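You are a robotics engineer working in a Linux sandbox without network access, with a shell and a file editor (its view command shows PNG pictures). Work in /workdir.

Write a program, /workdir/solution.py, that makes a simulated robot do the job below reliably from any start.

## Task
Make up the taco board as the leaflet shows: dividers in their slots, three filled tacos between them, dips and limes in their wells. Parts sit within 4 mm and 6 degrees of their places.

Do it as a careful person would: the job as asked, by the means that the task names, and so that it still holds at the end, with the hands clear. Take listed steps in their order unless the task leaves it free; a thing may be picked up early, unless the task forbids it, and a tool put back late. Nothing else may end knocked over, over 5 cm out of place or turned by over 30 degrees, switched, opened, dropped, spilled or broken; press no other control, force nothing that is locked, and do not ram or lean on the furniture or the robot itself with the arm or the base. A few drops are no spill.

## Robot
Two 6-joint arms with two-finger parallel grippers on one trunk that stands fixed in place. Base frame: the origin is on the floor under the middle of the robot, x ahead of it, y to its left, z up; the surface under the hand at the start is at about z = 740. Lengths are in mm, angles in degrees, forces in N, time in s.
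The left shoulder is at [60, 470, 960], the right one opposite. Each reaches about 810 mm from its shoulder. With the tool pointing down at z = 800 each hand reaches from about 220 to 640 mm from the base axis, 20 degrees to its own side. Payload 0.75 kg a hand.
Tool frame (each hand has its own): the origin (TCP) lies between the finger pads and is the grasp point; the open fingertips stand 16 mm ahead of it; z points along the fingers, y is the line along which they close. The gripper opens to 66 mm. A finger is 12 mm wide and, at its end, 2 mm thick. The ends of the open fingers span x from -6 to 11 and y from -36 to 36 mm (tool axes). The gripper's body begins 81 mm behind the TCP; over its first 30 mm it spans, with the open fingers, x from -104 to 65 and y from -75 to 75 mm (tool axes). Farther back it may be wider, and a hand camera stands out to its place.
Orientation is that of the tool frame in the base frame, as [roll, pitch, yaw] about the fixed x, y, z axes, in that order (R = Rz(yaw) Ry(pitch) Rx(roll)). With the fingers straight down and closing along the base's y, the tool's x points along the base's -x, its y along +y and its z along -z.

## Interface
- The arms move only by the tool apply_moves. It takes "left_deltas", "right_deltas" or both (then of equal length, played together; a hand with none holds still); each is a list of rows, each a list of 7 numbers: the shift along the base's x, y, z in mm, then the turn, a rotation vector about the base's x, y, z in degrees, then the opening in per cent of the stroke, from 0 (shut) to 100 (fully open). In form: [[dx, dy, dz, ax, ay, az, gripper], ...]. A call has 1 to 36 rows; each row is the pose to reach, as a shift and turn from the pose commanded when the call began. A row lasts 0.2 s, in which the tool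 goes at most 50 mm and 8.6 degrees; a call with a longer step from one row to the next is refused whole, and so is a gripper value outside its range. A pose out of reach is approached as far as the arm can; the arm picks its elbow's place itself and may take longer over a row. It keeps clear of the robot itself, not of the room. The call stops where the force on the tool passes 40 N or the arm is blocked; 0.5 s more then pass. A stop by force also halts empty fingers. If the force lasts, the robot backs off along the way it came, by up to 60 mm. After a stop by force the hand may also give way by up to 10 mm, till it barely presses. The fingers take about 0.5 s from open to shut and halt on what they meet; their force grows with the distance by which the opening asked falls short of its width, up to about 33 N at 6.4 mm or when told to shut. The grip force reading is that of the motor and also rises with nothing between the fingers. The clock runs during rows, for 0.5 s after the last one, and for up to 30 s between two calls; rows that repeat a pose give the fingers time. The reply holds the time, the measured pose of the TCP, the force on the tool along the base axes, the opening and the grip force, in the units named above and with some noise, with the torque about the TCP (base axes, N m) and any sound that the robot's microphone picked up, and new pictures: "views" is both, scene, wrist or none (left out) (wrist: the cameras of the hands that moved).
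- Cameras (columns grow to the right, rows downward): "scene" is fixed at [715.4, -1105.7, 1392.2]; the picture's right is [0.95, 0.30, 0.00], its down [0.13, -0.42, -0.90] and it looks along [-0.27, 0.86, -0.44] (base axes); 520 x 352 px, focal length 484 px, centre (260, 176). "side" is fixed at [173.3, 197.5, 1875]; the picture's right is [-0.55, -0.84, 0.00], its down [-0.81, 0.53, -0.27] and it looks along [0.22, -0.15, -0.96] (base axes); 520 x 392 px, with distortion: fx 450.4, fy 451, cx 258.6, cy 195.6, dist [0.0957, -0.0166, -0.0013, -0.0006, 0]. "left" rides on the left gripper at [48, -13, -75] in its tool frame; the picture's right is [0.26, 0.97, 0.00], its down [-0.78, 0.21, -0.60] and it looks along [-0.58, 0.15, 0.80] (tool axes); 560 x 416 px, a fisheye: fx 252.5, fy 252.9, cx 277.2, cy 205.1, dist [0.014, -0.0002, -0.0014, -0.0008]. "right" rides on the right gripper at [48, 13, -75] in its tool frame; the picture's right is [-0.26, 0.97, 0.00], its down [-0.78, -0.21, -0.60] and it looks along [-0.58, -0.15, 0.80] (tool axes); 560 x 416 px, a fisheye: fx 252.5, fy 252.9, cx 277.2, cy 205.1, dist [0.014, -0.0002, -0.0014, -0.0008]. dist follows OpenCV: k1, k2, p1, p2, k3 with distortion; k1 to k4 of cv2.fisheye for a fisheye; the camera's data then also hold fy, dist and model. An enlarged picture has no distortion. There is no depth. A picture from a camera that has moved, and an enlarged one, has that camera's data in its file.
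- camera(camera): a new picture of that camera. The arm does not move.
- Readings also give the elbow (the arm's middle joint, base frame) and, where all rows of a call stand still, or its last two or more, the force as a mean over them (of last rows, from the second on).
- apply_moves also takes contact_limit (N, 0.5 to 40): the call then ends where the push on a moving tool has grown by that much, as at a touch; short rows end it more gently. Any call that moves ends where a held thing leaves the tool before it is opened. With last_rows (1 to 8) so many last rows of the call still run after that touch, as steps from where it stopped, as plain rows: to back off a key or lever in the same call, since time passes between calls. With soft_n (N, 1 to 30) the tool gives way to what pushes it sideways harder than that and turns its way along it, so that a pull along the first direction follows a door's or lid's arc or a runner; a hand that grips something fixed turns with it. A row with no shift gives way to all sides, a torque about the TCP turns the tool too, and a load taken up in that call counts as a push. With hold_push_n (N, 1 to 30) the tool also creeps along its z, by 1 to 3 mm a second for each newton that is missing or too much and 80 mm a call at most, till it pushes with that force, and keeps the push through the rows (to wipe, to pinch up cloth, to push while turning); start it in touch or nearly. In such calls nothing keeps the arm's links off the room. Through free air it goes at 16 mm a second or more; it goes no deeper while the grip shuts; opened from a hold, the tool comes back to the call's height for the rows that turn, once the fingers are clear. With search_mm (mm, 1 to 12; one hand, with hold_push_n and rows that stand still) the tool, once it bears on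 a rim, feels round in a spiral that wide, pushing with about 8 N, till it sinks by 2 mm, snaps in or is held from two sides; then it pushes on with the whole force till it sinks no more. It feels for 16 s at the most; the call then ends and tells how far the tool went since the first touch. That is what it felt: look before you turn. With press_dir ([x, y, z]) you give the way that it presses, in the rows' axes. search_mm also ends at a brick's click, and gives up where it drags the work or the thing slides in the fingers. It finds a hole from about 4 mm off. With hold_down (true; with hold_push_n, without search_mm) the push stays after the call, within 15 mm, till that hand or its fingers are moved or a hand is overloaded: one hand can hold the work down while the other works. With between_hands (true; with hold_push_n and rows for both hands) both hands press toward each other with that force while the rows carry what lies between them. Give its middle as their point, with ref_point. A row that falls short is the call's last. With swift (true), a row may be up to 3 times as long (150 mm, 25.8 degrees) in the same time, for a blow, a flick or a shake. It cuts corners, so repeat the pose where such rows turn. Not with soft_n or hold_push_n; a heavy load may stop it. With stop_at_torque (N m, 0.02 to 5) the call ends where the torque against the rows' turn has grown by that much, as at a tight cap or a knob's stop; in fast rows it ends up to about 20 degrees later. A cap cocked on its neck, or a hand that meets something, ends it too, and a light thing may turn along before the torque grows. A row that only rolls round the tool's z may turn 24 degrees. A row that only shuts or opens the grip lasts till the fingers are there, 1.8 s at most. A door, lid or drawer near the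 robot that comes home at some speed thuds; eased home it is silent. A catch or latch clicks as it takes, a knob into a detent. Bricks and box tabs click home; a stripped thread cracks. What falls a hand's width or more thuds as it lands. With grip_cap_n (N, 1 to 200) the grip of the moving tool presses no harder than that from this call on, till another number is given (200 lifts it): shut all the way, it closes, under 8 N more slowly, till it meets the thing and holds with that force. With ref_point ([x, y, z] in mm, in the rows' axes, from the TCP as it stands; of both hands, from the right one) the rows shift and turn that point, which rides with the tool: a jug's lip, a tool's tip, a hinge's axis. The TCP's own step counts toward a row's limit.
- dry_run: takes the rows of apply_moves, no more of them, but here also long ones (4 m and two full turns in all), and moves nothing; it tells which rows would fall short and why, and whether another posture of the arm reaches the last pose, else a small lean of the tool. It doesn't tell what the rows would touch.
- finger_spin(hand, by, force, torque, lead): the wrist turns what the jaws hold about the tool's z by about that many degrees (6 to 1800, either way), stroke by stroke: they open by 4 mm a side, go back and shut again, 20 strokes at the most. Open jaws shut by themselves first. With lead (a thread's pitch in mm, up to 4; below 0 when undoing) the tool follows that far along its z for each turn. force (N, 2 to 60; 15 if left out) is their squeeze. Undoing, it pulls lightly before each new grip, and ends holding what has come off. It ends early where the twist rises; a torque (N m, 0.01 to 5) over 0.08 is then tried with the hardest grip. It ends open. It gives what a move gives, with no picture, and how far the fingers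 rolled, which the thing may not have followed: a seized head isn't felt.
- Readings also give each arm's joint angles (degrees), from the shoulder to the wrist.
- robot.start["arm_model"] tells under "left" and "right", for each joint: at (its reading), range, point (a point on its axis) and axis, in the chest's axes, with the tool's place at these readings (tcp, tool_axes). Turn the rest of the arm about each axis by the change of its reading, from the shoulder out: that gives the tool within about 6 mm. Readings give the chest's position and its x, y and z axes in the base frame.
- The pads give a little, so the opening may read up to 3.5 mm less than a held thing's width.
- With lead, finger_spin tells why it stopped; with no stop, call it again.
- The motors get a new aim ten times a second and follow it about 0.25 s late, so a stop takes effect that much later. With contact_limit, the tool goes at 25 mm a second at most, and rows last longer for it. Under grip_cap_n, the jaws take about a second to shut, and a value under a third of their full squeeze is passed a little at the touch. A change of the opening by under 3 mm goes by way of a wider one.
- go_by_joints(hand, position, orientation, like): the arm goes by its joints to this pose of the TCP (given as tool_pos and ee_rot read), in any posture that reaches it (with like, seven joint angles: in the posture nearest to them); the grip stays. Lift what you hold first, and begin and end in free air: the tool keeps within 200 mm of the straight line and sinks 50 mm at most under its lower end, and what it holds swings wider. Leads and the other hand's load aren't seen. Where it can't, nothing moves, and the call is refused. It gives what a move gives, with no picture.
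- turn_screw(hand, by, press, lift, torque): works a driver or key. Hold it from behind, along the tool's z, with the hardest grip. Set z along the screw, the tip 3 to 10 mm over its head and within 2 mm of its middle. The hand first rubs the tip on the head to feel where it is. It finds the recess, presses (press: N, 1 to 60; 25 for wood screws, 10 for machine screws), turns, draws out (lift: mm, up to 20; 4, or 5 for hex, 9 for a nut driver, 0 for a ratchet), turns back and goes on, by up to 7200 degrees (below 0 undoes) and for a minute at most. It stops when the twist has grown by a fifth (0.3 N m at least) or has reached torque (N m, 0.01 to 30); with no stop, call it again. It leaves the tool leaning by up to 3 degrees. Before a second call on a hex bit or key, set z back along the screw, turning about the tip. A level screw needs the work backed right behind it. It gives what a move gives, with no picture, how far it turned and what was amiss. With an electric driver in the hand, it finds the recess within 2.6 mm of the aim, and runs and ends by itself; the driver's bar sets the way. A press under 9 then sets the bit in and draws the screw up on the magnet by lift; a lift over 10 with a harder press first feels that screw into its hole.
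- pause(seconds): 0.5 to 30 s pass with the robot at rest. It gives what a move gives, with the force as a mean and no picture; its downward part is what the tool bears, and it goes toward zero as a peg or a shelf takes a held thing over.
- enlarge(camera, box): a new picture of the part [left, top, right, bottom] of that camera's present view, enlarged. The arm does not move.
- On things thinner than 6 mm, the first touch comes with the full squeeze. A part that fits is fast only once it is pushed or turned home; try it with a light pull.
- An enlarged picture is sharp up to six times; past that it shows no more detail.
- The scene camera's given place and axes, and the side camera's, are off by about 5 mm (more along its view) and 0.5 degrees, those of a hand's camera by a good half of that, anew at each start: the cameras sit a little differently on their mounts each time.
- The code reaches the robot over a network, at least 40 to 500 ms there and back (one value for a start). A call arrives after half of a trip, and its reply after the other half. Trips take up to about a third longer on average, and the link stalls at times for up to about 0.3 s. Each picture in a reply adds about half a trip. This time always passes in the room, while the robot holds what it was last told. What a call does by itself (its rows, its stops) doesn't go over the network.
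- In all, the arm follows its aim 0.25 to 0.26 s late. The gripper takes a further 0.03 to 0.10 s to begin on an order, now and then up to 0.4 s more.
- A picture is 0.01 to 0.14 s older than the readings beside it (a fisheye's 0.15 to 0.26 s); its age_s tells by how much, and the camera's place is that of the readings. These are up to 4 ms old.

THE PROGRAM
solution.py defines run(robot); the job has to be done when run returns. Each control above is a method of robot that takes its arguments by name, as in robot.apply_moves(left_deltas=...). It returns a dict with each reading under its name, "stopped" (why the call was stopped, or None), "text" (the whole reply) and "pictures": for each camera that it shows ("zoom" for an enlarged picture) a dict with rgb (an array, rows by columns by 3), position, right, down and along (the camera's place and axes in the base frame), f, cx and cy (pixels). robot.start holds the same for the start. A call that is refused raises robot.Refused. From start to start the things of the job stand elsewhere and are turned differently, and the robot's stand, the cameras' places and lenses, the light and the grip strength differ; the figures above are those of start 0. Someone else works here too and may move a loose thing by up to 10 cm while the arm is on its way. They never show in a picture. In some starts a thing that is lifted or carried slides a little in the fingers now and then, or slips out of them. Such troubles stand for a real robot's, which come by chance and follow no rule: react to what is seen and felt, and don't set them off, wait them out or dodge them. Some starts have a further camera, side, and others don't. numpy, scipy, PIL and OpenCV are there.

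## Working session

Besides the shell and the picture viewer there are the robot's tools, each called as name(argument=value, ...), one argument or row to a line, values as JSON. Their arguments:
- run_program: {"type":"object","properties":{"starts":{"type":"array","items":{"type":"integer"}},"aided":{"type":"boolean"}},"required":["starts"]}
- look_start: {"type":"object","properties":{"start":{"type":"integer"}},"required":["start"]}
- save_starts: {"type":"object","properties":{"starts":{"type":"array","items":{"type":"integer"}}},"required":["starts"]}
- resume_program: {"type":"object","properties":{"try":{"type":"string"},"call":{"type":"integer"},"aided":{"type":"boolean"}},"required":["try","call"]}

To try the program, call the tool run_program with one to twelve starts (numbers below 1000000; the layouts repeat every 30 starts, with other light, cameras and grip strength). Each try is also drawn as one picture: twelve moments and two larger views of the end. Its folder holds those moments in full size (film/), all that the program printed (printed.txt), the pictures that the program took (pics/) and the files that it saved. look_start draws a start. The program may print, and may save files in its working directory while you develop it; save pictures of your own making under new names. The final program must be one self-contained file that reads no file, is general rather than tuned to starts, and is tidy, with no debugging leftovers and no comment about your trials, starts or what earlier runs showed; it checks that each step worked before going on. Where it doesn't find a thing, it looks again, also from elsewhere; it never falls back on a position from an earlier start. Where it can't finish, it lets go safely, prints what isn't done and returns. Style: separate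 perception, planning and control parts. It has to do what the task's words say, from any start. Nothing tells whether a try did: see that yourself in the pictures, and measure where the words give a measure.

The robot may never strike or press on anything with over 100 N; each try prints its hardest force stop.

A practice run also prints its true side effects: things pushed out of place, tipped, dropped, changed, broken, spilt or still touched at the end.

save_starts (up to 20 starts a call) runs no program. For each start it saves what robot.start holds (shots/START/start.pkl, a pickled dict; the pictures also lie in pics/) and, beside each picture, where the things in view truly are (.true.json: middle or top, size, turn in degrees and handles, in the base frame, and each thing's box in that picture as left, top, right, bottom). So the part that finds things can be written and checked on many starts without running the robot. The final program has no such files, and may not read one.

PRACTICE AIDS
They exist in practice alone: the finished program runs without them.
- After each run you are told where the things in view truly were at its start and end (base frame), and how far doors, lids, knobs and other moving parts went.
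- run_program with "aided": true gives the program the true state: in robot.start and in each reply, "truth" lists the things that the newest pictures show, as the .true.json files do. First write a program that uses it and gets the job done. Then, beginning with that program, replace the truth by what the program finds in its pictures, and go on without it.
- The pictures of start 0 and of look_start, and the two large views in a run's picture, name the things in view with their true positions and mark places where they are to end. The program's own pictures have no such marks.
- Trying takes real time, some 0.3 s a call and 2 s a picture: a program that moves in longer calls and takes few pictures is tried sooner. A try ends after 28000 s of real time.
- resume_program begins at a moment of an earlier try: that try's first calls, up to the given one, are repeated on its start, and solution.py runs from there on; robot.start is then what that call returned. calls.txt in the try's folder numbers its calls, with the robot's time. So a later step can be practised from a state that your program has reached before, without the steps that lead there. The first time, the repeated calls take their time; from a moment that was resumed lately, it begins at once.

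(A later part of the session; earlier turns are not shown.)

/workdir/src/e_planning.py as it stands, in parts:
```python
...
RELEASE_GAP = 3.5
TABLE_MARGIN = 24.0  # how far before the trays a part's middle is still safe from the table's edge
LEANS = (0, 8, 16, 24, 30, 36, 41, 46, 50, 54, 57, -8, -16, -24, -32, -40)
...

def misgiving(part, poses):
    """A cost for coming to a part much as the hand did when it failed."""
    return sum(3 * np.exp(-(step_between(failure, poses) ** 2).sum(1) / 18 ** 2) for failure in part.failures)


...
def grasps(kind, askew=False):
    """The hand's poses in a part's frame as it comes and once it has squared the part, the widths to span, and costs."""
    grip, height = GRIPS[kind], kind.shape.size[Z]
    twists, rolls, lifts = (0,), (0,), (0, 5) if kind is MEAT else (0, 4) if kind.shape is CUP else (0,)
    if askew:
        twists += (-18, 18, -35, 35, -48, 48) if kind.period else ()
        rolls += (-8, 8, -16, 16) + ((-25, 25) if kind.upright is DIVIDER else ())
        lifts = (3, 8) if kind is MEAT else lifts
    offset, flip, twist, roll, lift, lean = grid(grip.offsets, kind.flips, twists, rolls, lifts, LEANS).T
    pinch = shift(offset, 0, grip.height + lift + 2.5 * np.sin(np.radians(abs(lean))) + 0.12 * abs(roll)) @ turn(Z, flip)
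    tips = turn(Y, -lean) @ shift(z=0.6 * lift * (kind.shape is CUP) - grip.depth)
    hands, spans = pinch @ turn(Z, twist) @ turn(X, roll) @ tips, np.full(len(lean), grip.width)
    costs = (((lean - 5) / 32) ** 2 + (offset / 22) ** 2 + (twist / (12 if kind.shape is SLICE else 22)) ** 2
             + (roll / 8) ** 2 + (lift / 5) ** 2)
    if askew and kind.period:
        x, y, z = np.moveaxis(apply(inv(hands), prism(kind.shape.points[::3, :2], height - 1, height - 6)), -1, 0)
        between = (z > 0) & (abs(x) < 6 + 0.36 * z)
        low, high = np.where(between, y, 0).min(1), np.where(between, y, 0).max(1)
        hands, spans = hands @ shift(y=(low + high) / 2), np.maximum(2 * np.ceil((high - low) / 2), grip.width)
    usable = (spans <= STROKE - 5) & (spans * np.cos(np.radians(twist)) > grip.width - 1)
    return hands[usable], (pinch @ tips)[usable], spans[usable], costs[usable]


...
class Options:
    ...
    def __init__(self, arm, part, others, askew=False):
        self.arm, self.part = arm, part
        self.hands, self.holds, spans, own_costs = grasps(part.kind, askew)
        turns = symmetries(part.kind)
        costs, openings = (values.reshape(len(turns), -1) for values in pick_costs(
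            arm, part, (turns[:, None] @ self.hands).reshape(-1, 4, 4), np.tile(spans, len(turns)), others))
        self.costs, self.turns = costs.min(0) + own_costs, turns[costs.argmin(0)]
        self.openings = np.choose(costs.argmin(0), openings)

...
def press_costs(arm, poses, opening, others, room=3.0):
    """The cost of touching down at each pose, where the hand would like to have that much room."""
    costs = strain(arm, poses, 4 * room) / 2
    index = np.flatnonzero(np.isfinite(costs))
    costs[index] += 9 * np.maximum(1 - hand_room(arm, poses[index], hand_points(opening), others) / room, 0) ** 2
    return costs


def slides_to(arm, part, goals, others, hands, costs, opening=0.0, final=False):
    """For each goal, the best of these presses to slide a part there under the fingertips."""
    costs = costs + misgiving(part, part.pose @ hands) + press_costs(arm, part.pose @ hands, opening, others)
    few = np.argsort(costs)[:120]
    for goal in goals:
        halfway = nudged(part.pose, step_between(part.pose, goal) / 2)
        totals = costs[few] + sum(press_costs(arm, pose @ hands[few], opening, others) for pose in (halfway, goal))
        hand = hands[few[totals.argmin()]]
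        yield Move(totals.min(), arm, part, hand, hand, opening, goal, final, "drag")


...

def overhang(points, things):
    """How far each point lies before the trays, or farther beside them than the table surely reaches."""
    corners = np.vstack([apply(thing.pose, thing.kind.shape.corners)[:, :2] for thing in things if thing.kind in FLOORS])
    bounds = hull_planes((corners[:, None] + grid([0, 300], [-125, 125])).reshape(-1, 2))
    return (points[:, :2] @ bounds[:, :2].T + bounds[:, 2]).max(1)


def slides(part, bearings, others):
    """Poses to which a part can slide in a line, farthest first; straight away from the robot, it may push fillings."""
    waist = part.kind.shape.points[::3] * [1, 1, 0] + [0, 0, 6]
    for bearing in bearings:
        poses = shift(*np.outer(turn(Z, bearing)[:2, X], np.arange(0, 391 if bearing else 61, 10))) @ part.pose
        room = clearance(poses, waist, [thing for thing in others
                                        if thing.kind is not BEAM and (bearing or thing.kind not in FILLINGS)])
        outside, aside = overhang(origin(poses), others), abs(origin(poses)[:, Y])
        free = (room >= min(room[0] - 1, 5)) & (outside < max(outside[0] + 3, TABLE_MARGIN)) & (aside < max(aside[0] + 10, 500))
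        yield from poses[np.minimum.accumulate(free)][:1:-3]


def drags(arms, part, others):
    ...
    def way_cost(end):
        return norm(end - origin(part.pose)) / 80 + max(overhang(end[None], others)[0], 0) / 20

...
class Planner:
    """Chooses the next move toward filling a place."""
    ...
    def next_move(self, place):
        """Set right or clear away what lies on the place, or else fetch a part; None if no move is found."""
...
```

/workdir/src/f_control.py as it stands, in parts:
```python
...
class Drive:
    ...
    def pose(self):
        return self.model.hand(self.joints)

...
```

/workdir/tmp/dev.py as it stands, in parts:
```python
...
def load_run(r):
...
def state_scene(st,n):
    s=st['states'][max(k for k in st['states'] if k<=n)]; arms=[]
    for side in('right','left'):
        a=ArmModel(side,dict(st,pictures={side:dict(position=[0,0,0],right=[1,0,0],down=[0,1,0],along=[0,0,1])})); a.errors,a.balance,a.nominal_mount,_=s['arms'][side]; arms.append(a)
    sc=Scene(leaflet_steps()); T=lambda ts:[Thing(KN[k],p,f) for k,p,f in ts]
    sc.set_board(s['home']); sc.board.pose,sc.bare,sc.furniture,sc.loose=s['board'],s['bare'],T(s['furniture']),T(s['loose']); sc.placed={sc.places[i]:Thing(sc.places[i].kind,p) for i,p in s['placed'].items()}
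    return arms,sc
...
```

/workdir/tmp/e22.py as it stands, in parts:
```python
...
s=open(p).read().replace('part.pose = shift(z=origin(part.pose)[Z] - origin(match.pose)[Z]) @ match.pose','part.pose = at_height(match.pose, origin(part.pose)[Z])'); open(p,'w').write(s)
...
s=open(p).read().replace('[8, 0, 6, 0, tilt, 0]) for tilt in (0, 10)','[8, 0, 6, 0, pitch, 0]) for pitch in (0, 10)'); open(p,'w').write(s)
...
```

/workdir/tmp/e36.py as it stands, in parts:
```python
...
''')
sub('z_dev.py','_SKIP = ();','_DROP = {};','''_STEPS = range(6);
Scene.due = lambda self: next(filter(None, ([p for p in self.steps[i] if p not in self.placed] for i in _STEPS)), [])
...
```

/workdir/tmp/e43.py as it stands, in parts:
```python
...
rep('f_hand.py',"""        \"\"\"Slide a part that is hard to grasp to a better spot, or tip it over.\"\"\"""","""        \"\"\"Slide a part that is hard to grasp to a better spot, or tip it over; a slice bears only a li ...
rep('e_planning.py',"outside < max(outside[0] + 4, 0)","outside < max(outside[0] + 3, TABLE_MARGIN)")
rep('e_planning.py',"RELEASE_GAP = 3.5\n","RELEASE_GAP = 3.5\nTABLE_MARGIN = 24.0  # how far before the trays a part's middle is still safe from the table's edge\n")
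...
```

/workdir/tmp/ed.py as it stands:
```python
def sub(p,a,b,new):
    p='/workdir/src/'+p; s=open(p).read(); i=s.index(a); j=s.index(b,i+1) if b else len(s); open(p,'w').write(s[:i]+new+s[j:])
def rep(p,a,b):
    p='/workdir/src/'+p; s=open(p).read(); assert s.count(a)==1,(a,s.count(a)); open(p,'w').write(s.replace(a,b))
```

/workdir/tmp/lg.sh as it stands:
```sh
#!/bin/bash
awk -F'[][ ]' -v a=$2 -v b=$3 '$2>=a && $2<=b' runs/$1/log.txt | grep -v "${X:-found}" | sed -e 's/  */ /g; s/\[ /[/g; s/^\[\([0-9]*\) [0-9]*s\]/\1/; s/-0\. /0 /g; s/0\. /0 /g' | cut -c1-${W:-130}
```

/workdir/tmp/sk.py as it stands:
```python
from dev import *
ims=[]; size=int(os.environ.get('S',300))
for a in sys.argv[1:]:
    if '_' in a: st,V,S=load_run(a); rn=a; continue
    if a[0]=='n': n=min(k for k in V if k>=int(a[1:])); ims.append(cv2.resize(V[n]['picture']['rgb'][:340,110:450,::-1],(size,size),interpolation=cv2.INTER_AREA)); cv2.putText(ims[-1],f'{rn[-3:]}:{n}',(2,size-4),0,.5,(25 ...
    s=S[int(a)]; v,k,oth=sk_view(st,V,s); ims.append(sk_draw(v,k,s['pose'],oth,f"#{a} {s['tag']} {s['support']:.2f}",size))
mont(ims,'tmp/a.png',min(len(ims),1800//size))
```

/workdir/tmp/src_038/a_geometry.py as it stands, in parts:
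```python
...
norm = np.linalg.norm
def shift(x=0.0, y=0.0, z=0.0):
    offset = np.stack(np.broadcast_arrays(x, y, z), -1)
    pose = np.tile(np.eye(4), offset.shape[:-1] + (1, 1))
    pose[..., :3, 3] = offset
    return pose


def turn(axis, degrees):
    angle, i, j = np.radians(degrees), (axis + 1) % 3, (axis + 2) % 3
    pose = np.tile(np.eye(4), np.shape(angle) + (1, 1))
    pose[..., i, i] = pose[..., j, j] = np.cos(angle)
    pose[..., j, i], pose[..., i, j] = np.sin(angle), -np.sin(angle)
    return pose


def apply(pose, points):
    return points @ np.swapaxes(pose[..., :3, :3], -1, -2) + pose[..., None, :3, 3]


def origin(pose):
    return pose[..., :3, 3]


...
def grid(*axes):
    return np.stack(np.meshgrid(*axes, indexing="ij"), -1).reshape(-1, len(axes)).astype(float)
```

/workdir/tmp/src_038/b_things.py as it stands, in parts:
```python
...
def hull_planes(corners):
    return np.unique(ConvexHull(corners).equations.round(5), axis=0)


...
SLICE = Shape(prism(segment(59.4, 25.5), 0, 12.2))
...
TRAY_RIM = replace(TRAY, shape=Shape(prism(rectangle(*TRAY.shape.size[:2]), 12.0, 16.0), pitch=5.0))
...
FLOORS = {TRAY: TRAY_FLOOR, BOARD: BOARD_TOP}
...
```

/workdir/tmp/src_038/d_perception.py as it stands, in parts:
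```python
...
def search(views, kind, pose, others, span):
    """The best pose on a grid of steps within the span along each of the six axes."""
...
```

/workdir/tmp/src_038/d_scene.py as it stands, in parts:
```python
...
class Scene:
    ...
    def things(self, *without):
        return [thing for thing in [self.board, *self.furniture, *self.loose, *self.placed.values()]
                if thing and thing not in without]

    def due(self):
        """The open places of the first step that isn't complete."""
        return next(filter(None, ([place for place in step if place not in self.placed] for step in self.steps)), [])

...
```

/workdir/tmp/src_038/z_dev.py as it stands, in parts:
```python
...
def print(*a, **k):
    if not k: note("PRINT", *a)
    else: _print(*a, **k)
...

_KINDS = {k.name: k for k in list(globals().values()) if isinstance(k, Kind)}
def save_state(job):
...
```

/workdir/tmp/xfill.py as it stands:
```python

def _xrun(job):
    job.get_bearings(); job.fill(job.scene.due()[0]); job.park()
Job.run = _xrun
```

```bash
cd /workdir; X='settle\|tray\|fallen' W=150 tmp/lg.sh '038_*389' 253 264;  X='settle\|tray\|fallen' W=150 tmp/lg.sh '029_*329' 277 285 | grep -v "layer\|board\|RESULT"; export OMP_NUM_THREADS=1; S=360 python3 tmp/sk.py '038_*389' n256 n258 n263; python3 - <<'E'
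import glob,re,numpy as np
v=lambda s:np.array(list(map(float,s.split())))
R=[]
for f in sorted(glob.glob('/workdir/runs/0[23][0-9]_*/log.txt')):
    if int(f.split('/')[3][:3]) not in (29,35,38): continue
    for blk in re.split(r'(?=\[\d+ \d+s\] move )',open(f).read())[1:]:
        m=re.match(r'\[(\d+) \d+s\] move (\w+ slice) (left|right) carry\S* \S+ \S+ \[(.*?)\] \[(.*?)\] \[(.*?)\]',blk)
        g=re.search(r'gripped (\S+) \[(.*?)\]',blk); h=re.search(r'held\S* \w+ slice \[(.*?)\]',blk)
        if m and g and (abs(v(m[6])[2])>=30 or v(m[6])[0]%180 or not h): print(f[-11:-8],m[1],v(m[6]),g[1],v(g[2]),v(h[1])[[0,2,4]] if h else re.findall(r'row \d+|missed',blk)[:1])
E
```

```text
253 opened 28.1 [-0.3 -0.1 -0.1]
254 #189 board board [-1.8 0.6 -0.2 0 0 -0.1] 0.83 0.08 0.22
254 #190 locate shell [-0.4 -0.1 -0.6 0 0 0.2] 0.76 0.43 1.0
254 #191 locate tomato slice [-1.3 1.1 0.2 0 0 0.1] 0.58 0.84 1.0
254 #192 layer meat [-0.3 0.7 0 0 0 -0.1] 0.4 0.22 0.31
254 #193 layer cheese [0.8 -0.4 0 0 0 -0.5] 0.49 0.0 0.68
254 RESULT tomato slice [-0.3 0.6 0 0.1] [-1.6 -1.1 0 -0.6] [0.7 -0.1 -0.1 -0.4]
255 move avocado slice right carry 8.46 44.0 [236.1 -335.9 740 ] [447.2 36.4 763.8] [18. 0 40.] [-2. 0 6.3]
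256 #195 locate avocado slice [0.5 1.3 0.3 0 0 0.3] 0.64 0.94 1.0
256 gauged [0.3 -0.3 2.4] 0.75
258 #196 locate avocado slice [-0.8 0 0.1 0 0 -0.1] 0.64 0.92 1.0
258 gauged [0 0 -0.2] 0.64
259 at grasp [-0.4 0.9 -0.1] [0 0.3 -0.3]
260 gripped 19.2 [1.1 1.1 -0.7]
261 !! heard: thud / stopped in row 4 (right hand): the held thing left the tool; the commanded pose is now the measured one
262 opened 3.6 [-0.3 -0.5 -0.2]
263 PRINT Looking again: the avocado slice slipped out of the fingers.
277 move avocado slice right carry 7.61 44.0 [234.9 -334.7 740 ] [448.9 36.4 764.2] [18. 0 40.] [-2. 0 6.3]
278 #204 locate avocado slice [0.3 1. 0.1 0 0 0.4] 0.71 0.84 1.0
278 gauged [0.1 0.1 0.7 0 0 0.1] 0.71
280 #205 locate avocado slice [-0.2 0.3 0.1 0 0 -0.3] 0.56 0.81 1.0
280 gauged [0.1 0 0.4 0 0 0 ] 0.57
281 at grasp [-0.9 0.7 0 ] [0 0.2 0 ]
282 gripped 20.3 [0.2 0.7 -1. ]
283 carried [0.5 1. 2.9] 20.3
283 #206 held-slid avocado slice [-4.1 -0.3 1.9 0.1 -1.8 -0.8] 0.74 0.88 0.69
285 opened 35.2 [-0.1 -2.1 -3.5]
321 279 [ -0.   0. -36.] 19.9 [ 1.7 -2.5  0.1] [ 1.4  0.5 -0.2]
328 319 [162.  -8.  -8.] 23.1 [ 0.2 -2.6  0.1] [ 0.6  0.3 -0.1]
329 277 [18.  0. 40.] 20.3 [ 0.2  0.7 -1. ] [-4.1  1.9 -1.8]
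334 278 [ -0.   0. -36.] 23.0 [ 1.7 -1.3  0.2] [ 1.6 -0.1  0.3]
347 328 [ -0.   0. -36.] 21.9 [3.8 1.4 0.3] [ 0.5 -0.1  0.1]
347 341 [ -0.   0. -36.] 21.2 [-1.6  1.7  0.6] [ 1.4 -0.3 -1.1]
331 318 [-162.    8.   -8.] 22.3 [-1.   0.2 -0.8] [ 5.4  6.6 -2.7]
359 277 [18.  0. 40.] 20.3 [-0.6  0.6 -0.8] ['row 1']
364 233 [ -0.   0. -36.] 22.3 [ 1.1 -0.4  1.5] [ 0.7 -0.1 -0. ]
384 360 [ -0.   0. -36.] 21.8 [2.9 2.1 0.6] [ 0.1  1.  -0.1]
339 395 [ -0.   0. -36.] 21.6 [ 1.2 -0.4 -0.3] [-0.1  0.5 -0.4]
344 209 [180.   0. -30.] 20.0 [-1.3 -0.6  0.9] [-0.   0.1  0.1]
346 286 [180.   0.  40.] 19.0 [ 2.1 -1.6  0.6] [ 0.1 -0.2  0. ]
361 278 [162.   0.  32.] 20.4 [ 0.3 -0.5 -0.6] [ 3.5  0.3 -7.6]
365 331 [ -0.   0. -30.] 19.9 [-0.1  1.1  1.1] [-0.5  0.5 -0.2]
377 324 [ -0.   0. -36.] 21.4 [ 0.5  0.4 -0.1] [ 0.5 -0.  -0. ]
377 338 [ -0.   0. -36.] 20.6 [-1.2  1.5  1.1] [ 2.4 -0.8 -1.9]
389 255 [18.  0. 40.] 19.2 [ 1.1  1.1 -0.7] ['row 4']
394 237 [ -0.   0. -30.] 23.0 [ 1.7 -0.9  0.6] [1.1 0.3 0. ]
```

View /workdir/tmp/a.png

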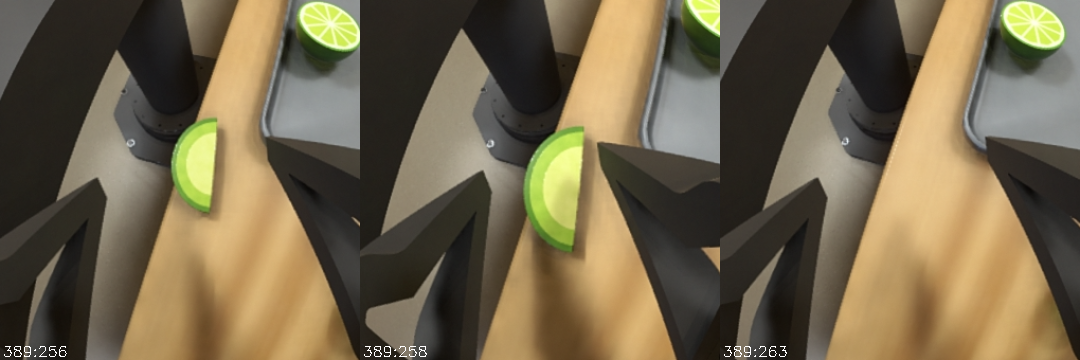

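```bash
cd /workdir/tmp; export OMP_NUM_THREADS=1; cat > e44.py <<'E'
from ed import *
rep('e_planning.py',"""    hands, spans = pinch @ turn(Z, twist) @ turn(X, roll) @ tips, np.full(len(lean), grip.width)
""","""    rolling = shift(-0.2 * twist * (kind.shape is SLICE))  # as a slice is squared, its round side rolls along the finger
    hands, spans = rolling @ pinch @ turn(Z, twist) @ turn(X, roll) @ tips, np.full(len(lean), grip.width)
""")
rep('e_planning.py',"""        self.costs, self.turns = costs.min(0) + own_costs, turns[costs.argmin(0)]
""","""        risks = 5 * edge_cost(origin(part.pose), others) * ~np.isclose(self.hands, self.holds).all((1, 2)) if askew else 0.0
        self.costs, self.turns = costs.min(0) + own_costs + risks, turns[costs.argmin(0)]
""")
sub('e_planning.py',"def overhang(points, things):","def slides(","")
rep('e_planning.py',"def misgiving(part, poses):",'''def overhang(points, things):
    """How far each point lies before the trays, or farther beside them than the table surely reaches."""
    corners = np.vstack([apply(thing.pose, thing.kind.shape.corners)[:, :2] for thing in things if thing.kind in FLOORS])
    bounds = hull_planes((corners[:, None] + grid([0, 300], [-125, 125])).reshape(-1, 2))
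    return (points[..., :2] @ bounds[:, :2].T + bounds[:, 2]).max(-1)


def edge_cost(points, things):
    return np.maximum(overhang(points, things) / TABLE_MARGIN, 0) ** 2


def misgiving(part, poses):''')
rep('e_planning.py',"max(overhang(end[None], others)[0], 0) / 20","edge_cost(end, others)")
rep('e_planning.py',"""    costs = costs + misgiving(part, part.pose @ hands) + press_costs(arm, part.pose @ hands, opening, others)
""","""    starts = part.pose @ hands
    tipping = edge_cost(origin(starts), others)
    costs = costs + misgiving(part, starts) + press_costs(arm, starts, opening, others) + 2 * (tipping - tipping.min())
""")
E
python3 e44.py; cd ..; cat > tmp/t47.py <<'E'
from dev import *
for a in sys.argv[1:]:
    r,n=a.split(':'); st,V,S=load_run(r); arms,sc=state_scene(st,int(n)); t=time.time(); m=Planner(arms,sc).next_move(sc.due()[0])
    print(a,round(time.time()-t,1),*([m.part.kind.name,m.arm.side,m.manner,round(m.cost,1),origin(m.part.pose)[:2].round(),origin(m.goal)[:2].round(),Rotation.from_matrix(m.grasp[:3,:3]).as_euler("ZXY",True).round(),origin(m.grasp),overhang(origin(np.array([m.part.pose,m.part.pose@m.grasp,m.goal])),sc.things()).round()] if m else [None]),flush=True)
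E
(python3 tmp/t47.py '038_*389:255' '035_*359:277' '029_*329:277' & python3 tmp/t47.py '038_*361:250' '035_*331:318' '029_*327:249'; wait); X='settle\|tray\|board board\|fallen\|opened\|near\|shell\|layer' W=120 tmp/lg.sh '038_*339' 283 350 | sed 's/avocado slice //; s/Looking again: //' | tr '\n' '|'
```

```text
038_*389:255 3.2 avocado slice right drag 4.1 [ 236. -336.] [ 271. -397.] [75.  0.  0.] [ 0.   6.  12.2] [28. 22. -6.]
035_*359:277 4.1 avocado slice right drag 4.3 [ 233. -336.] [ 268. -396.] [75.  0.  0.] [ 0.   6.  12.2] [33. 27. -2.]
029_*329:277 3.0 avocado slice right drag 4.2 [ 235. -335.] [ 270. -395.] [75.  0.  0.] [ 0.   6.  12.2] [32. 26. -3.]
038_*361:250 20.6 tomato slice right drag 13.8 [ 190. -254.] [ 190. -354.] [105.   0.  24.] [ 1.7  -0.35 15.13] [32. 33. 33.]
035_*331:318 0.9 tomato slice right carry 7.4 [ 245. -338.] [369.  39.] [-162.    8.   -8.] [-3.96 -0.26  5.33] [ -29.  -29. -152.]
029_*327:249 39.8 cheese right drag 10.1 [ 199. -170.] [201.  30.] [-105.    0.   24.] [ 1.7   0.35 14.93] [24. 25. 22.]
283 move right drag 2.77 8.0 [313.4 -286.8 740 ] [315.4 -436.8 740 ] [-75. 0 8.] [-1.6 6.1 13.1]|284 #201 locate [1.6 -0.8 0.1 0 0 1.1] 0.58 0.82 1.0|284 gauged [-0.4 -0.4 1.7] 0.59|287 touch [-0.1 -0.2 -0.5] way [1.8 -151.3 0 ] 0.0|288 pressed [-0.1 -0.3 -1.6]|290 dragged [-0.9 -0.2 0.4] -1.18|291 #202 locate [-2.2 15. 0 0 0 -7.2] 0.26 0.0 1.0|291 PRINT the is not where it was expected.|294 found [312.8 -335.6 740 ] 104.0 0.0 1.13|294 move right drag 2.38 8.0 [312.8 -335.6 740 ] [314.5 -435.6 740 ] [-90 0 8.] [0 6.3 13.1]|295 #205 locate [0.4 0.4 0.2 0 0 -0.1] 0.58 0.83 1.0|295 gauged [-0.4 -0.3 1.9] 0.65|298 touch [-0.5 -0.1 1. ] way [2.6 -100 0 ] 0.0|299 pressed [-1.6 -0.7 -0.4]|300 dragged [-0.6 0.4 -0.4] -0.85|301 #206 locate [-2.6 14.5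 0 0 0 -13.4] 0.24 0.01 1.0|301 PRINT the is not where it was expected.|304 found [312.3 -344.9 740 ] 104.66 0.0 1.17|304 move right drag 2.36 8.0 [312.3 -344.9 740 ] [313.3 -434.9 740 ] [-45. 0 8.] [-4.5 4.5 13.1]|306 #209 locate [0.3 -0.5 0.1 0 0 -0.9] 0.5 0.84 1.0|306 gauged [-0.2 -0.4 1.2] 0.53|310 touch [-0.9 -0.2 0.1] way [0.7 -90.1 0 ] 0.0|311 pressed [-1.5 -0.6 -1.4]|312 dragged [-1. 0.2 0 ] -1.33|313 #210 locate [16.5 10.4 0 0 0 -13.8] 0.29 -0.04 0.98|313 PRINT the is not where it was expected.|316 found [313.2 -372.9 747.5] 107.13 14.88 1.22|316 move right carry 6.57 39.0 [313.2 -372.9 747.5] [439.3 -27. 764.6] [0 0 0.] [0 0 4.]|318 #213 locate [0 0 0 0 0 -0.] 0.66 0.84 1.0|318 PRINT the stands otherwise than expected.|318 move right carry 6.14 34.0 [313.8 -370.5 747.5] [439.8 -15. 764.6] [0 0 -24.] [1.2 0 5.3]|322 #216 locate [0.1 0 0 0 0 0.1] 0.53 0.74 1.0|322 PRINT the stands otherwise than expected.|322 move right carry 5.28 39.0 [311.5 -369. 747.5] [427.3 -26.5 764.6] [0 0 8.] [-0.4 0 4.4]|326 #219 locate [-4.8 1.5 0.4 0 0 -0.4] 0.69 0.81 1.0|326 gauged [2.1 2.4 -6.3] 0.52|328 #220 locate [0 0 0 0 0 0.] 0.52 0.65 0.96|328 PRINT the stands otherwise than expected.|331 found [312.6 -372.3 740 ] 108.43 0.0 1.19|331 move right drag 2.27 8.0 [312.6 -372.3 740 ] [313.6 -462.3 740 ] [-120 0 8.] [3.2 5.5 13.1]|332 #223 locate [0 -0.1 0.1 0 0 -0.2] 0.7 0.83 1.0|332 gauged [-0.1 0.1 0.1] 0.7|335 touch [0.2 -0.3 0.4] way [1. -90.1 0 ] 0.0|336 pressed [0.8 0 -0.2]|337 dragged [-0.3 -0.8 0.7] 0.46|338 #224 locate [36.7 -20.2 0 0 0 7.7] 0.32 0.39 0.98|338 move right drag 0.83 8.0 [321.2 -421.1 740 ] [336.2 -447.1 740 ] [-105. 0 8.] [1.6 6.1 13.1]|339 #226 locate [19.4 0 0.1 0 0 -0.5] 0.53 0.8 1.0|339 PRINT the stands otherwise than expected.|339 move right drag 1.85 8.0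 [312.6 -403.7 740 ] [313.3 -463.7 740 ] [-105. 0 8.] [1.6 6.1 13.1]|340 #229 locate [0.5 -0.1 0.1 0 0 0.3] 0.48 0.83 1.0|340 gauged [-0.2 0 0.2] 0.49|345 touch [0.3 0.4 0.8] way [1. -60.5 0 ] 0.0|346 pressed [0.3 0.3 0.1]|347 dragged [-0.1 -0.1 -0.1] -0.05|348 #230 locate [35.5 -18.9 0.1 0 0 -0.5] 0.64 0.8 0.93|348 move right drag 0.73 8.0 [315. -423.4 740 ] [325. -440.8 740 ] [-105. 0 8.] [1.6 6.1 13.1]|349 #232 locate [-0.3 0.1 0 0 0 0.1] 0.52 0.79 1.0|349 gauged [0 0 -0.4] 0.52|
```

```bash
cd /workdir; export OMP_NUM_THREADS=1; S=300 python3 tmp/sk.py '038_*339' n284 n295 n332 213 219 n349; sed -n '/^def gauge/,/^def triangulate/p;/^def detect/,/^class Scene/p' src/d_scene.py; python3 tmp/res.py '038_*389' 255; cat tmp/xfill.py >> solution.py
```

```text
def gauge(view, kind, pose, others):
    """Fit a standing thing at any height, as an arm knows its own only to some millimetres."""
    start = search([view], kind, pose, others, [4, 4, 8, 0, 0, 0])
    return fit(view, kind, start, others, [8, 8, 4, 0.1, 0.1, 7 if kind.period else 1e-2], pose, (4.0, 2.5, 2.0, 2.0))


def rated(kind, pose, views, others):
    """How well the views, on average, show the thing at about this pose."""
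    matches = [fit(view, kind, pose, others, [2, 2, 1.5, 0.3, 0.3, 1.5 if kind.period else 1e-3]) for view in views]
    means = np.mean([(match.share, match.support, match.colour, match.inside, match.weakest) for match in matches], 0)
    return Match(pose, sum(match.information for match in matches), *means)


def examine(kind, pose, views, others):
    """Fit a standing thing in the best view, and rate it by that view and the next best."""
    views = best_views(views, kind, pose, others, 3)
    return rated(kind, home_in(views[0], kind, pose, others, 1.5).pose, views, others) if views else Match(pose)


def triangulate(kind, pose, views, others):
def detect(wanted, views, known, least, fallen=False):
    """Parts beside the known things, or fallen on to them, best first, of each kind as many as are wanted at most."""
    kinds = set(wanted) | {kind for kind in TOPPLED if fallen and kind.upright in wanted}
    sightings = [(quality - (oddness(part, known) if fallen else 0), part) for kind in kinds
                 for quality, part in sightings_of(kind, wanted.count(kind), views, known, fallen)]
    found, wanted = [], list(wanted)
    for quality, part in sorted(sightings, key=lambda sighting: -sighting[0]):
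        rivals = [other for other in known + found
                  if other.kind not in FLOORS and (not fallen or part.kind.colours[0] in other.kind.colours)]
        if part.kind.upright in wanted and quality > least and all(overlap(part, other) < 0.2 + 0.2 * fallen for other in rivals):
            wanted.remove(part.kind.upright)
            found.append(part)
            note("found", part.kind.name, origin(part.pose), heading(part.pose), tilt(part.pose), quality)  #DEV
    return found


def frame_scores(kind, frame, poses, views, margin):
    """How clearly an edge runs, and the kind's colour ends, along a four-sided frame at each pose."""
    sides = np.roll(frame, -1, 0) - frame
    outline = (frame + sides * np.linspace(0.12, 0.88, 5 if margin > 10 else 12)[:, None, None]).reshape(-1, 3)
    inward = np.resize(unit(np.roll(sides, -1, 0)), outline.shape) * margin
    total, weight = 0.0, 0.05
    for view in views:
        material = view.material(kind.colours)
        inner, outer = (view.project(apply(poses, outline + side * inward)) for side in (1, -1))
        trust = sample(view.free, inner) * sample(view.free, outer) * norm(inner - outer, axis=2) ** 2 / margin ** 2
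        score = sample(material, inner) - sample(material, outer)
        if margin < 10:
            score += np.tanh(3 * norm(sample(view.tones, inner) - sample(view.tones, outer), axis=2))
        total, weight = total + trust * score, weight + trust
    return (total / weight).mean(1)


def find_frames(kind, frame, yaws, count, views):
    """Large things that show a four-sided frame, such as a rim, by a search from coarse to fine."""
    x, y, yaw = grid(np.arange(280, 900, 25), np.arange(-700, 850, 25), yaws).T
    poses = shift(x, y, TABLE) @ turn(Z, yaw)
    scores = frame_scores(kind, frame, poses, views, 22.0)
    things = []
    while len(things) < count and scores.max() > 0.25:
        pose = poses[scores.argmax()]
        scores[norm(origin(poses) - origin(pose), axis=1) < 1.5 * kind.shape.radius] = 0
        for span, margin in ((30, 12.0), (14, 6.0), (6, 3.5)):
            x, y, yaw = grid(*[np.linspace(-span, span, 7)] * 3).T
            near = pose @ shift(x, y) @ turn(Z, yaw / 3)
            pose = near[frame_scores(kind, frame, near, views, margin).argmax()]
        things.append(Thing(kind, pose))
    return things


# How much nearer each kind looks than it is, as light colours spread into dark ones.
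LOOMING = {SHELL: -1.0, MEAT: 1.8, CHEESE: 1.8, TOMATO: 0.5, AVOCADO: 0.5, LIME: -1.0, SALSA: 1.2, CREAM: 1.2}

ROBOT_BODY = [Thing(BEAM, shift(z=TABLE))] + [Thing(ARM_FOOT, shift(60.0, y, TABLE)) for y in (470.0, -470.0)]


def find_furniture(views):
    bins = find_frames(BINS, BIN_RIM, (0,), 2, views)
    walls = [Thing(WALL, shift(0, origin(row.pose)[Y] + 100, TABLE)) for row in bins if origin(row.pose)[Y] > 0]
    return (find_frames(TRAY, prism(rectangle(*TRAY.shape.size[:2]), TRAY.shape.size[Z]), (0, 90), 2, views)
            + find_frames(LEAFLET, SHEET, (-12, 0, 12), 1, views) + bins + walls + ROBOT_BODY)


class Scene:
2432 solution.py
resume at call 254
```

View /workdir/tmp/a.png

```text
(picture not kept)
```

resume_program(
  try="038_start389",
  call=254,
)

```text
start 389: the program ran to its end; ended at 1119 s after 54 calls; force stops 0; side effects: none; picture: runs/039_start389/film.png
truly, at the start (base frame, mm): taco board middle [468.0, 159.0, 752.0], turned -89.0 degrees; taco divider middle [359.0, 568.0, 766.0], turned -90.0 degrees; taco divider middle [359.0, 508.0, 766.0], turned -90.0 degrees; taco divider middle [359.0, 448.0, 766.0], turned -90.0 degrees; taco divider middle [359.0, 388.0, 766.0], turned -90.0 degrees; stand-up shell middle [418.0, 688.0, 770.0], turned 72.0 degrees; taco meat portion middle [547.0, -78.0, 754.0], turned -90.0 degrees; cheese stick middle [696.0, -154.0, 746.0], turned -107.0 degrees; tomato slice middle [284.0, 262.0, 746.0], turned 168.0 degrees; stand-up shell middle [601.0, 424.0, 774.0], turned 0.0 degrees; taco meat portion middle [547.0, -134.0, 754.0], turned -90.0 degrees; cheese stick middle [398.0, -86.0, 750.0], turned 162.0 degrees; avocado slice middle [243.0, -338.0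, 746.0], turned -168.0 degrees; stand-up shell middle [490.0, 406.0, 774.0], turned 85.0 degrees; taco meat portion middle [547.0, -190.0, 754.0], turned -90.0 degrees; cheese stick middle [460.0, -126.0, 750.0], turned -5.0 degrees
truly, at the end (base frame, mm): taco board middle [470.0, 159.0, 752.0], turned -90.0 degrees; taco divider middle [502.0, 158.0, 776.0], turned -90.0 degrees; taco divider middle [502.0, 227.0, 776.0], turned -90.0 degrees; taco divider middle [501.0, 295.0, 776.0], turned -90.0 degrees; taco divider middle [502.0, 90.0, 776.0], turned -90.0 degrees; stand-up shell middle [502.0, 193.0, 794.0], turned 91.0 degrees; taco meat portion middle [502.0, 123.0, 777.0], turned -89.0 degrees; cheese stick middle [502.0, 125.0, 793.0], turned -89.0 degrees; tomato slice middle [501.0, 261.0, 805.0], turned -89.0 degrees; stand-up shell middle [503.0, 123.0, 794.0], turned 91.0 degrees; taco meat portion middle [500.0, 260.0, 777.0], turned -89.0 degrees; cheese stick middle [502.0, 260.0, 793.0], turned -90.0 degrees; avocado slice middle [501.0, 193.0, 805.0], turned -89.0 degrees; stand-up shell middle [501.0, 259.0, 794.0], turned 91.0 degrees; taco meat portion middle [500.0, 192.0, 777.0], turned -89.0 degrees; cheese stick middle [504.0, 193.0, 793.0], turned 93.0 degrees
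```

```bash
cd /workdir; X='settle\|tray\|board board\|fallen\|opened\|near\|shell\|layer' W=110 tmp/lg.sh '039_*389' 250 460 | sed 's/avocado slice //; s/Looking again: //' | tr '\n' '|'
```

```text
254 PRINT no is in sight and in reach.|267 found [236. -335.2 740 ] -77.69 0.0 1.41|267 found lime [386.4 -386.5 740 ] -0.0 0.0 1.3|267 found lime [297.7 -219.6 744. ] 0.0 0.0 1.25|267 found tomato slice [395.2 -217.7 744. ] 71.22 0.0 0.91|267 found cream dip [297.7 34. 740 ] -0.0 0.0 0.9|267 found salsa dip [586.3 -281.6 744. ] -0.0 0.0 0.88|268 move right drag 4.21 8.0 [236. -335.2 740 ] [266. -387.2 740 ] [75. 0 0.] [0 6. 12.2]|269 #195 locate [-0.9 2.7 0.2 0 0 0 ] 0.56 0.96 1.0|269 gauged [-0.9 -0.2 2.5] 0.59|274 touch [-0.1 -0.1 -0.2] way [28.4 -53.2 0 ] 0.0|275 pressed [-0.7 -0.6 -2.1]|276 dragged [-1.8 -0.3 -1.3] -3.37|277 #196 locate [-45.9 -10.4 0.3 0 0 -3.8] 0.55 0.94 1.0|277 move right drag 3.0 8.0 [246. -344.6 740 ] [266. -379.2 740 ] [105. 0 0.] [0 0 12.2]|278 #198 locate [0 0.6 0.3 0 0 -0.1] 0.51 0.93 1.0|278 gauged [-1. -0.5 3. ] 0.58|281 touch [-0.5 0.4 -1. ] way [20.4 -34.2 0 ] 0.0|282 pressed [-1.3 0.1 -2.8]|283 dragged [-3.2 -0.1 -1.5] -4.32|284 #199 locate [-16.9 -5.9 0.3 0 0 -0.6] 0.47 0.94 1.0|284 move right carry 6.81 35.0 [257.7 -363.4 740 ] [347.6 -96.9 744. ] [180 8. 0.] [0 -0.5 5. ]|285 #201 locate [-1.3 -0.5 0.2 0 0 -0.3] 0.53 0.93 1.0|285 gauged [0.2 -1.3 2.8] 0.69|287 #202 locate [-0.7 0.1 -0.1 0 0 -0.1] 0.57 0.87 1.0|287 gauged [-0.1 0.7 -1.3] 0.61|288 at grasp [-0.9 -0.4 0.1] [0.3 0.1 -0.1]|289 gripped 21.8 [1. -0.4 0.2]|290 carried [-2.3 -2.3 -0.1] 21.8|290 #203 held-slid [-0.3 0.3 -0.8 0 4.3 0.5] 0.61 0.68 0.72|293 #204 locate [0.8 1.1 0.1 0 0 -0.9] 0.6 0.92 1.0|294 move left carry-final 1.42 39.0 [349.2 -96.8 744. ] [495.1 194.1 798.5] [0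 0 -16.] [0.8 0 4.|295 #205 locate [6.9 -1.1 0.1 0 0 0.2] 0.56 0.72 1.0|295 PRINT the stands otherwise than expected.|295 move left carry-final 1.56 39.0 [351.7 -103.4 744. ] [495.1 194.1 798.5] [0 0 -16.] [0.8 0 4|296 #206 locate [-0.3 -0.1 0.2 0 0 -0.1] 0.53 0.72 1.0|296 gauged [-0.5 0.6 1. ] 0.57|298 #207 locate [0.2 0.1 0.4 0 0 0 ] 0.51 0.5 1.0|298 gauged [-0.3 0.4 0.6] 0.56|299 at grasp [0.4 0.2 0.5] [0.1 0 -0.2]|300 gripped 21.6 [1.4 -1. -0.2]|301 carried [1.4 0.5 -0.8] 21.7|301 #208 held [0.2 0.1 -0.1 0 0.1 -0.2] 0.59 0.77 0.68|302 #211 held [-0.1 0 0 0 0.1 -0.2] 0.63 0.69 0.69|305 above [0.1 -0.3 0.1] [0 -0.2 0 ] drop 14.88|307 #216 locate [-0.4 -0.8 -0.1 0 0 0.6] 0.62 0.8 1.0|307 RESULT [-0.7 -0.3 0.6 0.4] [-1.5 -0.8 0 -0.4] [1.8 0 0.1 2.5]|308 end; wall 224.65 cpu 36.13|
```

```bash
cd /workdir/tmp; export OMP_NUM_THREADS=1; cat > e45.py <<'E'
from ed import *
rep('e_planning.py',"TABLE_MARGIN = 24.0","TABLE_MARGIN = 29.0")
rep('e_planning.py',"risks = 5 * edge_cost","risks = 7 * edge_cost")
rep('e_planning.py',"norm(end - origin(part.pose)) / 80 + edge","norm(end - origin(part.pose)) / (35 if part.kind.shape is SLICE else 80) + edge")
rep('z_dev.py',"if isinstance(k, Kind)}","if isinstance(k, Kind) and k is not TRAY_RIM}")
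E
python3 e45.py; cd ..; (python3 tmp/t47.py '038_*389:255' '038_*339:283' '035_*335:398' '035_*384:336' '024_*305:319' '035_*331:264' & python3 tmp/t47.py '038_*361:250' '024_*301:255' '035_*331:282'; wait);  for r in 344:296:318 394:338:380 414:350:362; do IFS=: read a b c <<<$r; X='settle\|tray\|board board\|fallen\|opened\|near\|shell\|layer\|lime\|carried\|gripped\|above\|at grasp' W=100 tmp/lg.sh "038_*$a" $b $c | sed 's/ dip//; s/Looking again: //' | tr '\n' '|'; echo; echo; done
```

```text
038_*389:255 4.8 avocado slice right drag 4.9 [ 236. -336.] [ 271. -397.] [75.  0.  0.] [ 0.   6.  12.2] [28. 22. -6.]
038_*339:283 5.8 avocado slice right drag 2.6 [ 313. -287.] [ 293. -287.] [-75.   0.   8.] [-1.64  6.12 13.09] [ 7. 13. 27.]
035_*335:398 4.6 tomato slice right drag 2.7 [ 301. -306.] [ 291. -288.] [90.  0. -8.] [ 0.    6.34 13.09] [18. 11. 27.]
038_*361:250 18.8 tomato slice right drag 14.1 [ 190. -254.] [ 190. -354.] [105.   0.  32.] [ 1.67 -6.23 16.23] [32. 39. 33.]
035_*384:336 6.6 tomato slice right drag 2.6 [ 306. -245.] [ 296. -227.] [90.  0. -8.] [ 0.    6.34 13.09] [17. 11. 26.]
024_*305:319 6.6 tomato slice right drag 2.8 [ 302. -304.] [ 292. -321.] [-120.    0.   -8.] [-3.17 -5.49 13.09] [18. 12. 28.]
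024_*301:255 19.3 tomato slice right drag 13.1 [ 196. -259.] [ 196. -459.] [90.  0. 32.] [-0.   -6.45 16.23] [27. 33. 29.]
035_*331:264 19.0 tomato slice right drag 14.2 [ 192. -253.] [ 192. -463.] [120.   0.  32.] [ 3.22 -5.58 16.23] [26. 32. 26.]
035_*331:282 13.2 tomato slice right drag 10.4 [ 192. -319.] [ 192. -349.] [105.   0.  24.] [ 1.7  -6.35 15.13] [24. 31. 25.]
296 #249 held-slid salsa [-0.4 -0.8 2.8 0.2 1.4 0 ] 0.66 0.66 0.74|297 #251 held salsa [-0.1 0.1 0 0 0.1 0 ] 0.66 0.58 0.74|299 down [0.6 1.5 1.6] [-0.2 -0.4 0 ]|301 seat 0.71 [32.6 51. 20 19.9 33.1 25.9 36.2]|301 #254 locate salsa [1. 0.3 0.5 0 0 0 ] 0.7 0.73 0.74|301 RESULT salsa [-1.9 -0.3 -0.4 0 ]|301 move cream right carry-final 2.16 66.0 [349.7 -429.9 740 ] [284.2 190 753.8] [-75. 0 -36.] [|303 #255 locate cream [-1. -2.7 0.5 0 0 0 ] 0.37 0.16 1.0|303 gauged [-0.2 0.5 -0.2] 0.39|305 #256 locate cream [1.3 -2.7 0.2 0 0 0 ] 0.29 0.11 1.0|305 PRINT the cream is not where it was expected.|308 found cream [349.7 -434.7 740 ] 0.0 0.0 0.81|308 move cream right carry-final 2.16 66.0 [349.7 -434.7 740 ] [284.2 190 753.8] [-75. 0 -36.] [|309 #257 locate cream [-0.5 2.1 0.4 0 0 0 ] 0.37 0.18 1.0|309 gauged [-0.1 0.5 -0.3] 0.39|311 #258 locate cream [0.6 -2.9 0.3 0 0 0 ] 0.3 0.09 1.0|311 PRINT the cream is not where it was expected.|314 found cream [349.1 -430.5 740 ] -1.12 0.0 0.87|314 move cream right carry-final 2.23 66.0 [349.1 -430.5 740 ] [284.2 190 753.8] [90 0 -36.] [0 |316 #259 locate cream [0.5 3.7 1.1 0 0 0 ] 0.53 0.64 1.0|316 gauged [0 -0.5 0.4] 0.57|318 #260 locate cream [-0.1 0 1.6 0 0 0 ] 0.53 0.58 1.0|318 gauged [0 -0.1 0.6] 0.58|

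340 down [1.3 -1.1 0.9] [0.1 -0.5 0 ]|342 seat 0.73 [33.2 21.5 21.9 28.1 24. 22.8 44.9]|342 #285 locate salsa [0.4 -0.8 0.3 0 0 0 ] 0.74 0.8 0.71|342 RESULT salsa [0.1 -0.3 0.7 0 ]|343 move cream right carry-final 4.61 66.0 [734.9 -187.6 740 ] [454.4 94. 754.5] [0 0 -54.] [3.7|344 #286 locate cream [1.7 -2.3 0.3 0 0 0 ] 0.4 0.22 1.0|344 gauged [-0.2 0 -0.7] 0.41|346 #287 locate cream [0.3 0.5 0.8 0 0 0 ] 0.28 0.22 1.0|346 PRINT the cream is not where it was expected.|349 found cream [735.7 -189.4 740 ] 0.0 0.0 0.85|349 move cream right carry-final 4.51 66.0 [735.7 -189.4 740 ] [454.4 94. 754.5] [0 0 -57.] [5.9|350 #288 locate cream [1.1 -0.5 1. 0 0 0 ] 0.35 0.22 1.0|350 gauged [-0.9 0.2 0.3] 0.38|352 #289 locate cream [3.4 0.6 0.7 0 0 0 ] 0.33 0.12 1.0|352 PRINT the cream is not where it was expected.|355 found cream [734.6 -189.3 740 ] -1.43 0.0 0.81|355 move cream right carry-final 7.25 66.0 [734.6 -189.3 740 ] [454.4 94. 754.5] [0 0 -54.] [3.7|356 #290 locate cream [1.9 -0.5 0.1 0 0 0 ] 0.42 0.2 1.0|356 gauged [0 0 -1.] 0.43|358 #291 locate cream [0.3 0.6 0.7 0 0 0 ] 0.25 0.17 1.0|358 PRINT the cream is not where it was expected.|361 found cream [735.6 -189.2 740 ] 0.0 0.0 0.83|361 move cream right carry 5.69 66.0 [735.6 -189.2 740 ] [412.5 -47.8 744. ] [30 -8. -41.] [2.9 |362 #292 locate cream [0.1 0.6 -0.4 0 0 0 ] 0.59 0.46 1.0|362 gauged [0.2 0.1 -1.8] 0.61|364 #293 locate cream [0 0.1 1.4 0 0 0 ] 0.49 0.35 1.0|364 gauged [-0.3 -0.1 0.6] 0.51|367 #294 held cream [-0.8 0.8 0.6 0.2 0.2 0 ] 0.35 0.22 0.74|370 #295 locate cream [3.1 -1.1 1.3 0 0 0 ] 0.38 0.34 1.0|371 move cream left carry-final 0.53 66.0 [415.2 -44.3 744. ] [454.4 94. 754.5] [-120 0 -16.] [-|372 #296 locate cream [-3.8 -9.6 0.7 -0.1 0 0 ] 0.6 0.6 1.0|372 PRINT the cream stands otherwise than expected.|372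 move cream left carry-final 0.6 66.0 [421.7 -52.3 744. ] [454.4 94. 754.5] [-120 0 -16.] [-1|373 #297 locate cream [-0.2 0.2 0.6 0 0 0 ] 0.59 0.61 1.0|373 gauged [-0.2 0.3 -0.1] 0.59|375 #298 locate cream [0.2 -0.5 1.6 0 0 0 ] 0.52 0.49 1.0|375 gauged [-0.2 0.2 1. ] 0.58|378 #299 held cream [0.6 0.2 2.1 -0.5 0.4 0 ] 0.64 0.51 0.66|379 #301 held cream [0.1 0.1 0.3 -0.2 0.1 0 ] 0.71 0.51 0.66|380 down [1.6 -1.5 1.4] [0.1 -0.7 0.1]|

353 down [1. 1.1 0.1] [0.2 -0.6 -0.1]|355 seat 0.55 [9.3 9.1 9.8 11.1 11.2 10.4 18.3]|355 move salsa right carry-final 4.34 66.0 [575.9 -278.6 744. ] [622. 32. 754.4] [-30 0 -57.] [5|356 #279 locate salsa [-0.4 -2.8 4.1 0 0 0 ] 0.46 0.35 1.0|356 gauged [0 0 2.9] 0.46|358 #280 locate salsa [0.9 -0.3 -0.5 0 0 0 ] 0.32 0.12 1.0|358 PRINT the salsa is not where it was expected.|361 found salsa [575.1 -280.6 744. ] 0.0 0.0 1.1|361 move salsa right carry-final 4.35 66.0 [575.1 -280.6 744. ] [622. 32. 754.4] [-30 0 -57.] [5|362 #282 locate salsa [0.8 -0.8 4.1 0 0 0 ] 0.45 0.31 1.0|362 gauged [0 0 2.9] 0.46|
```

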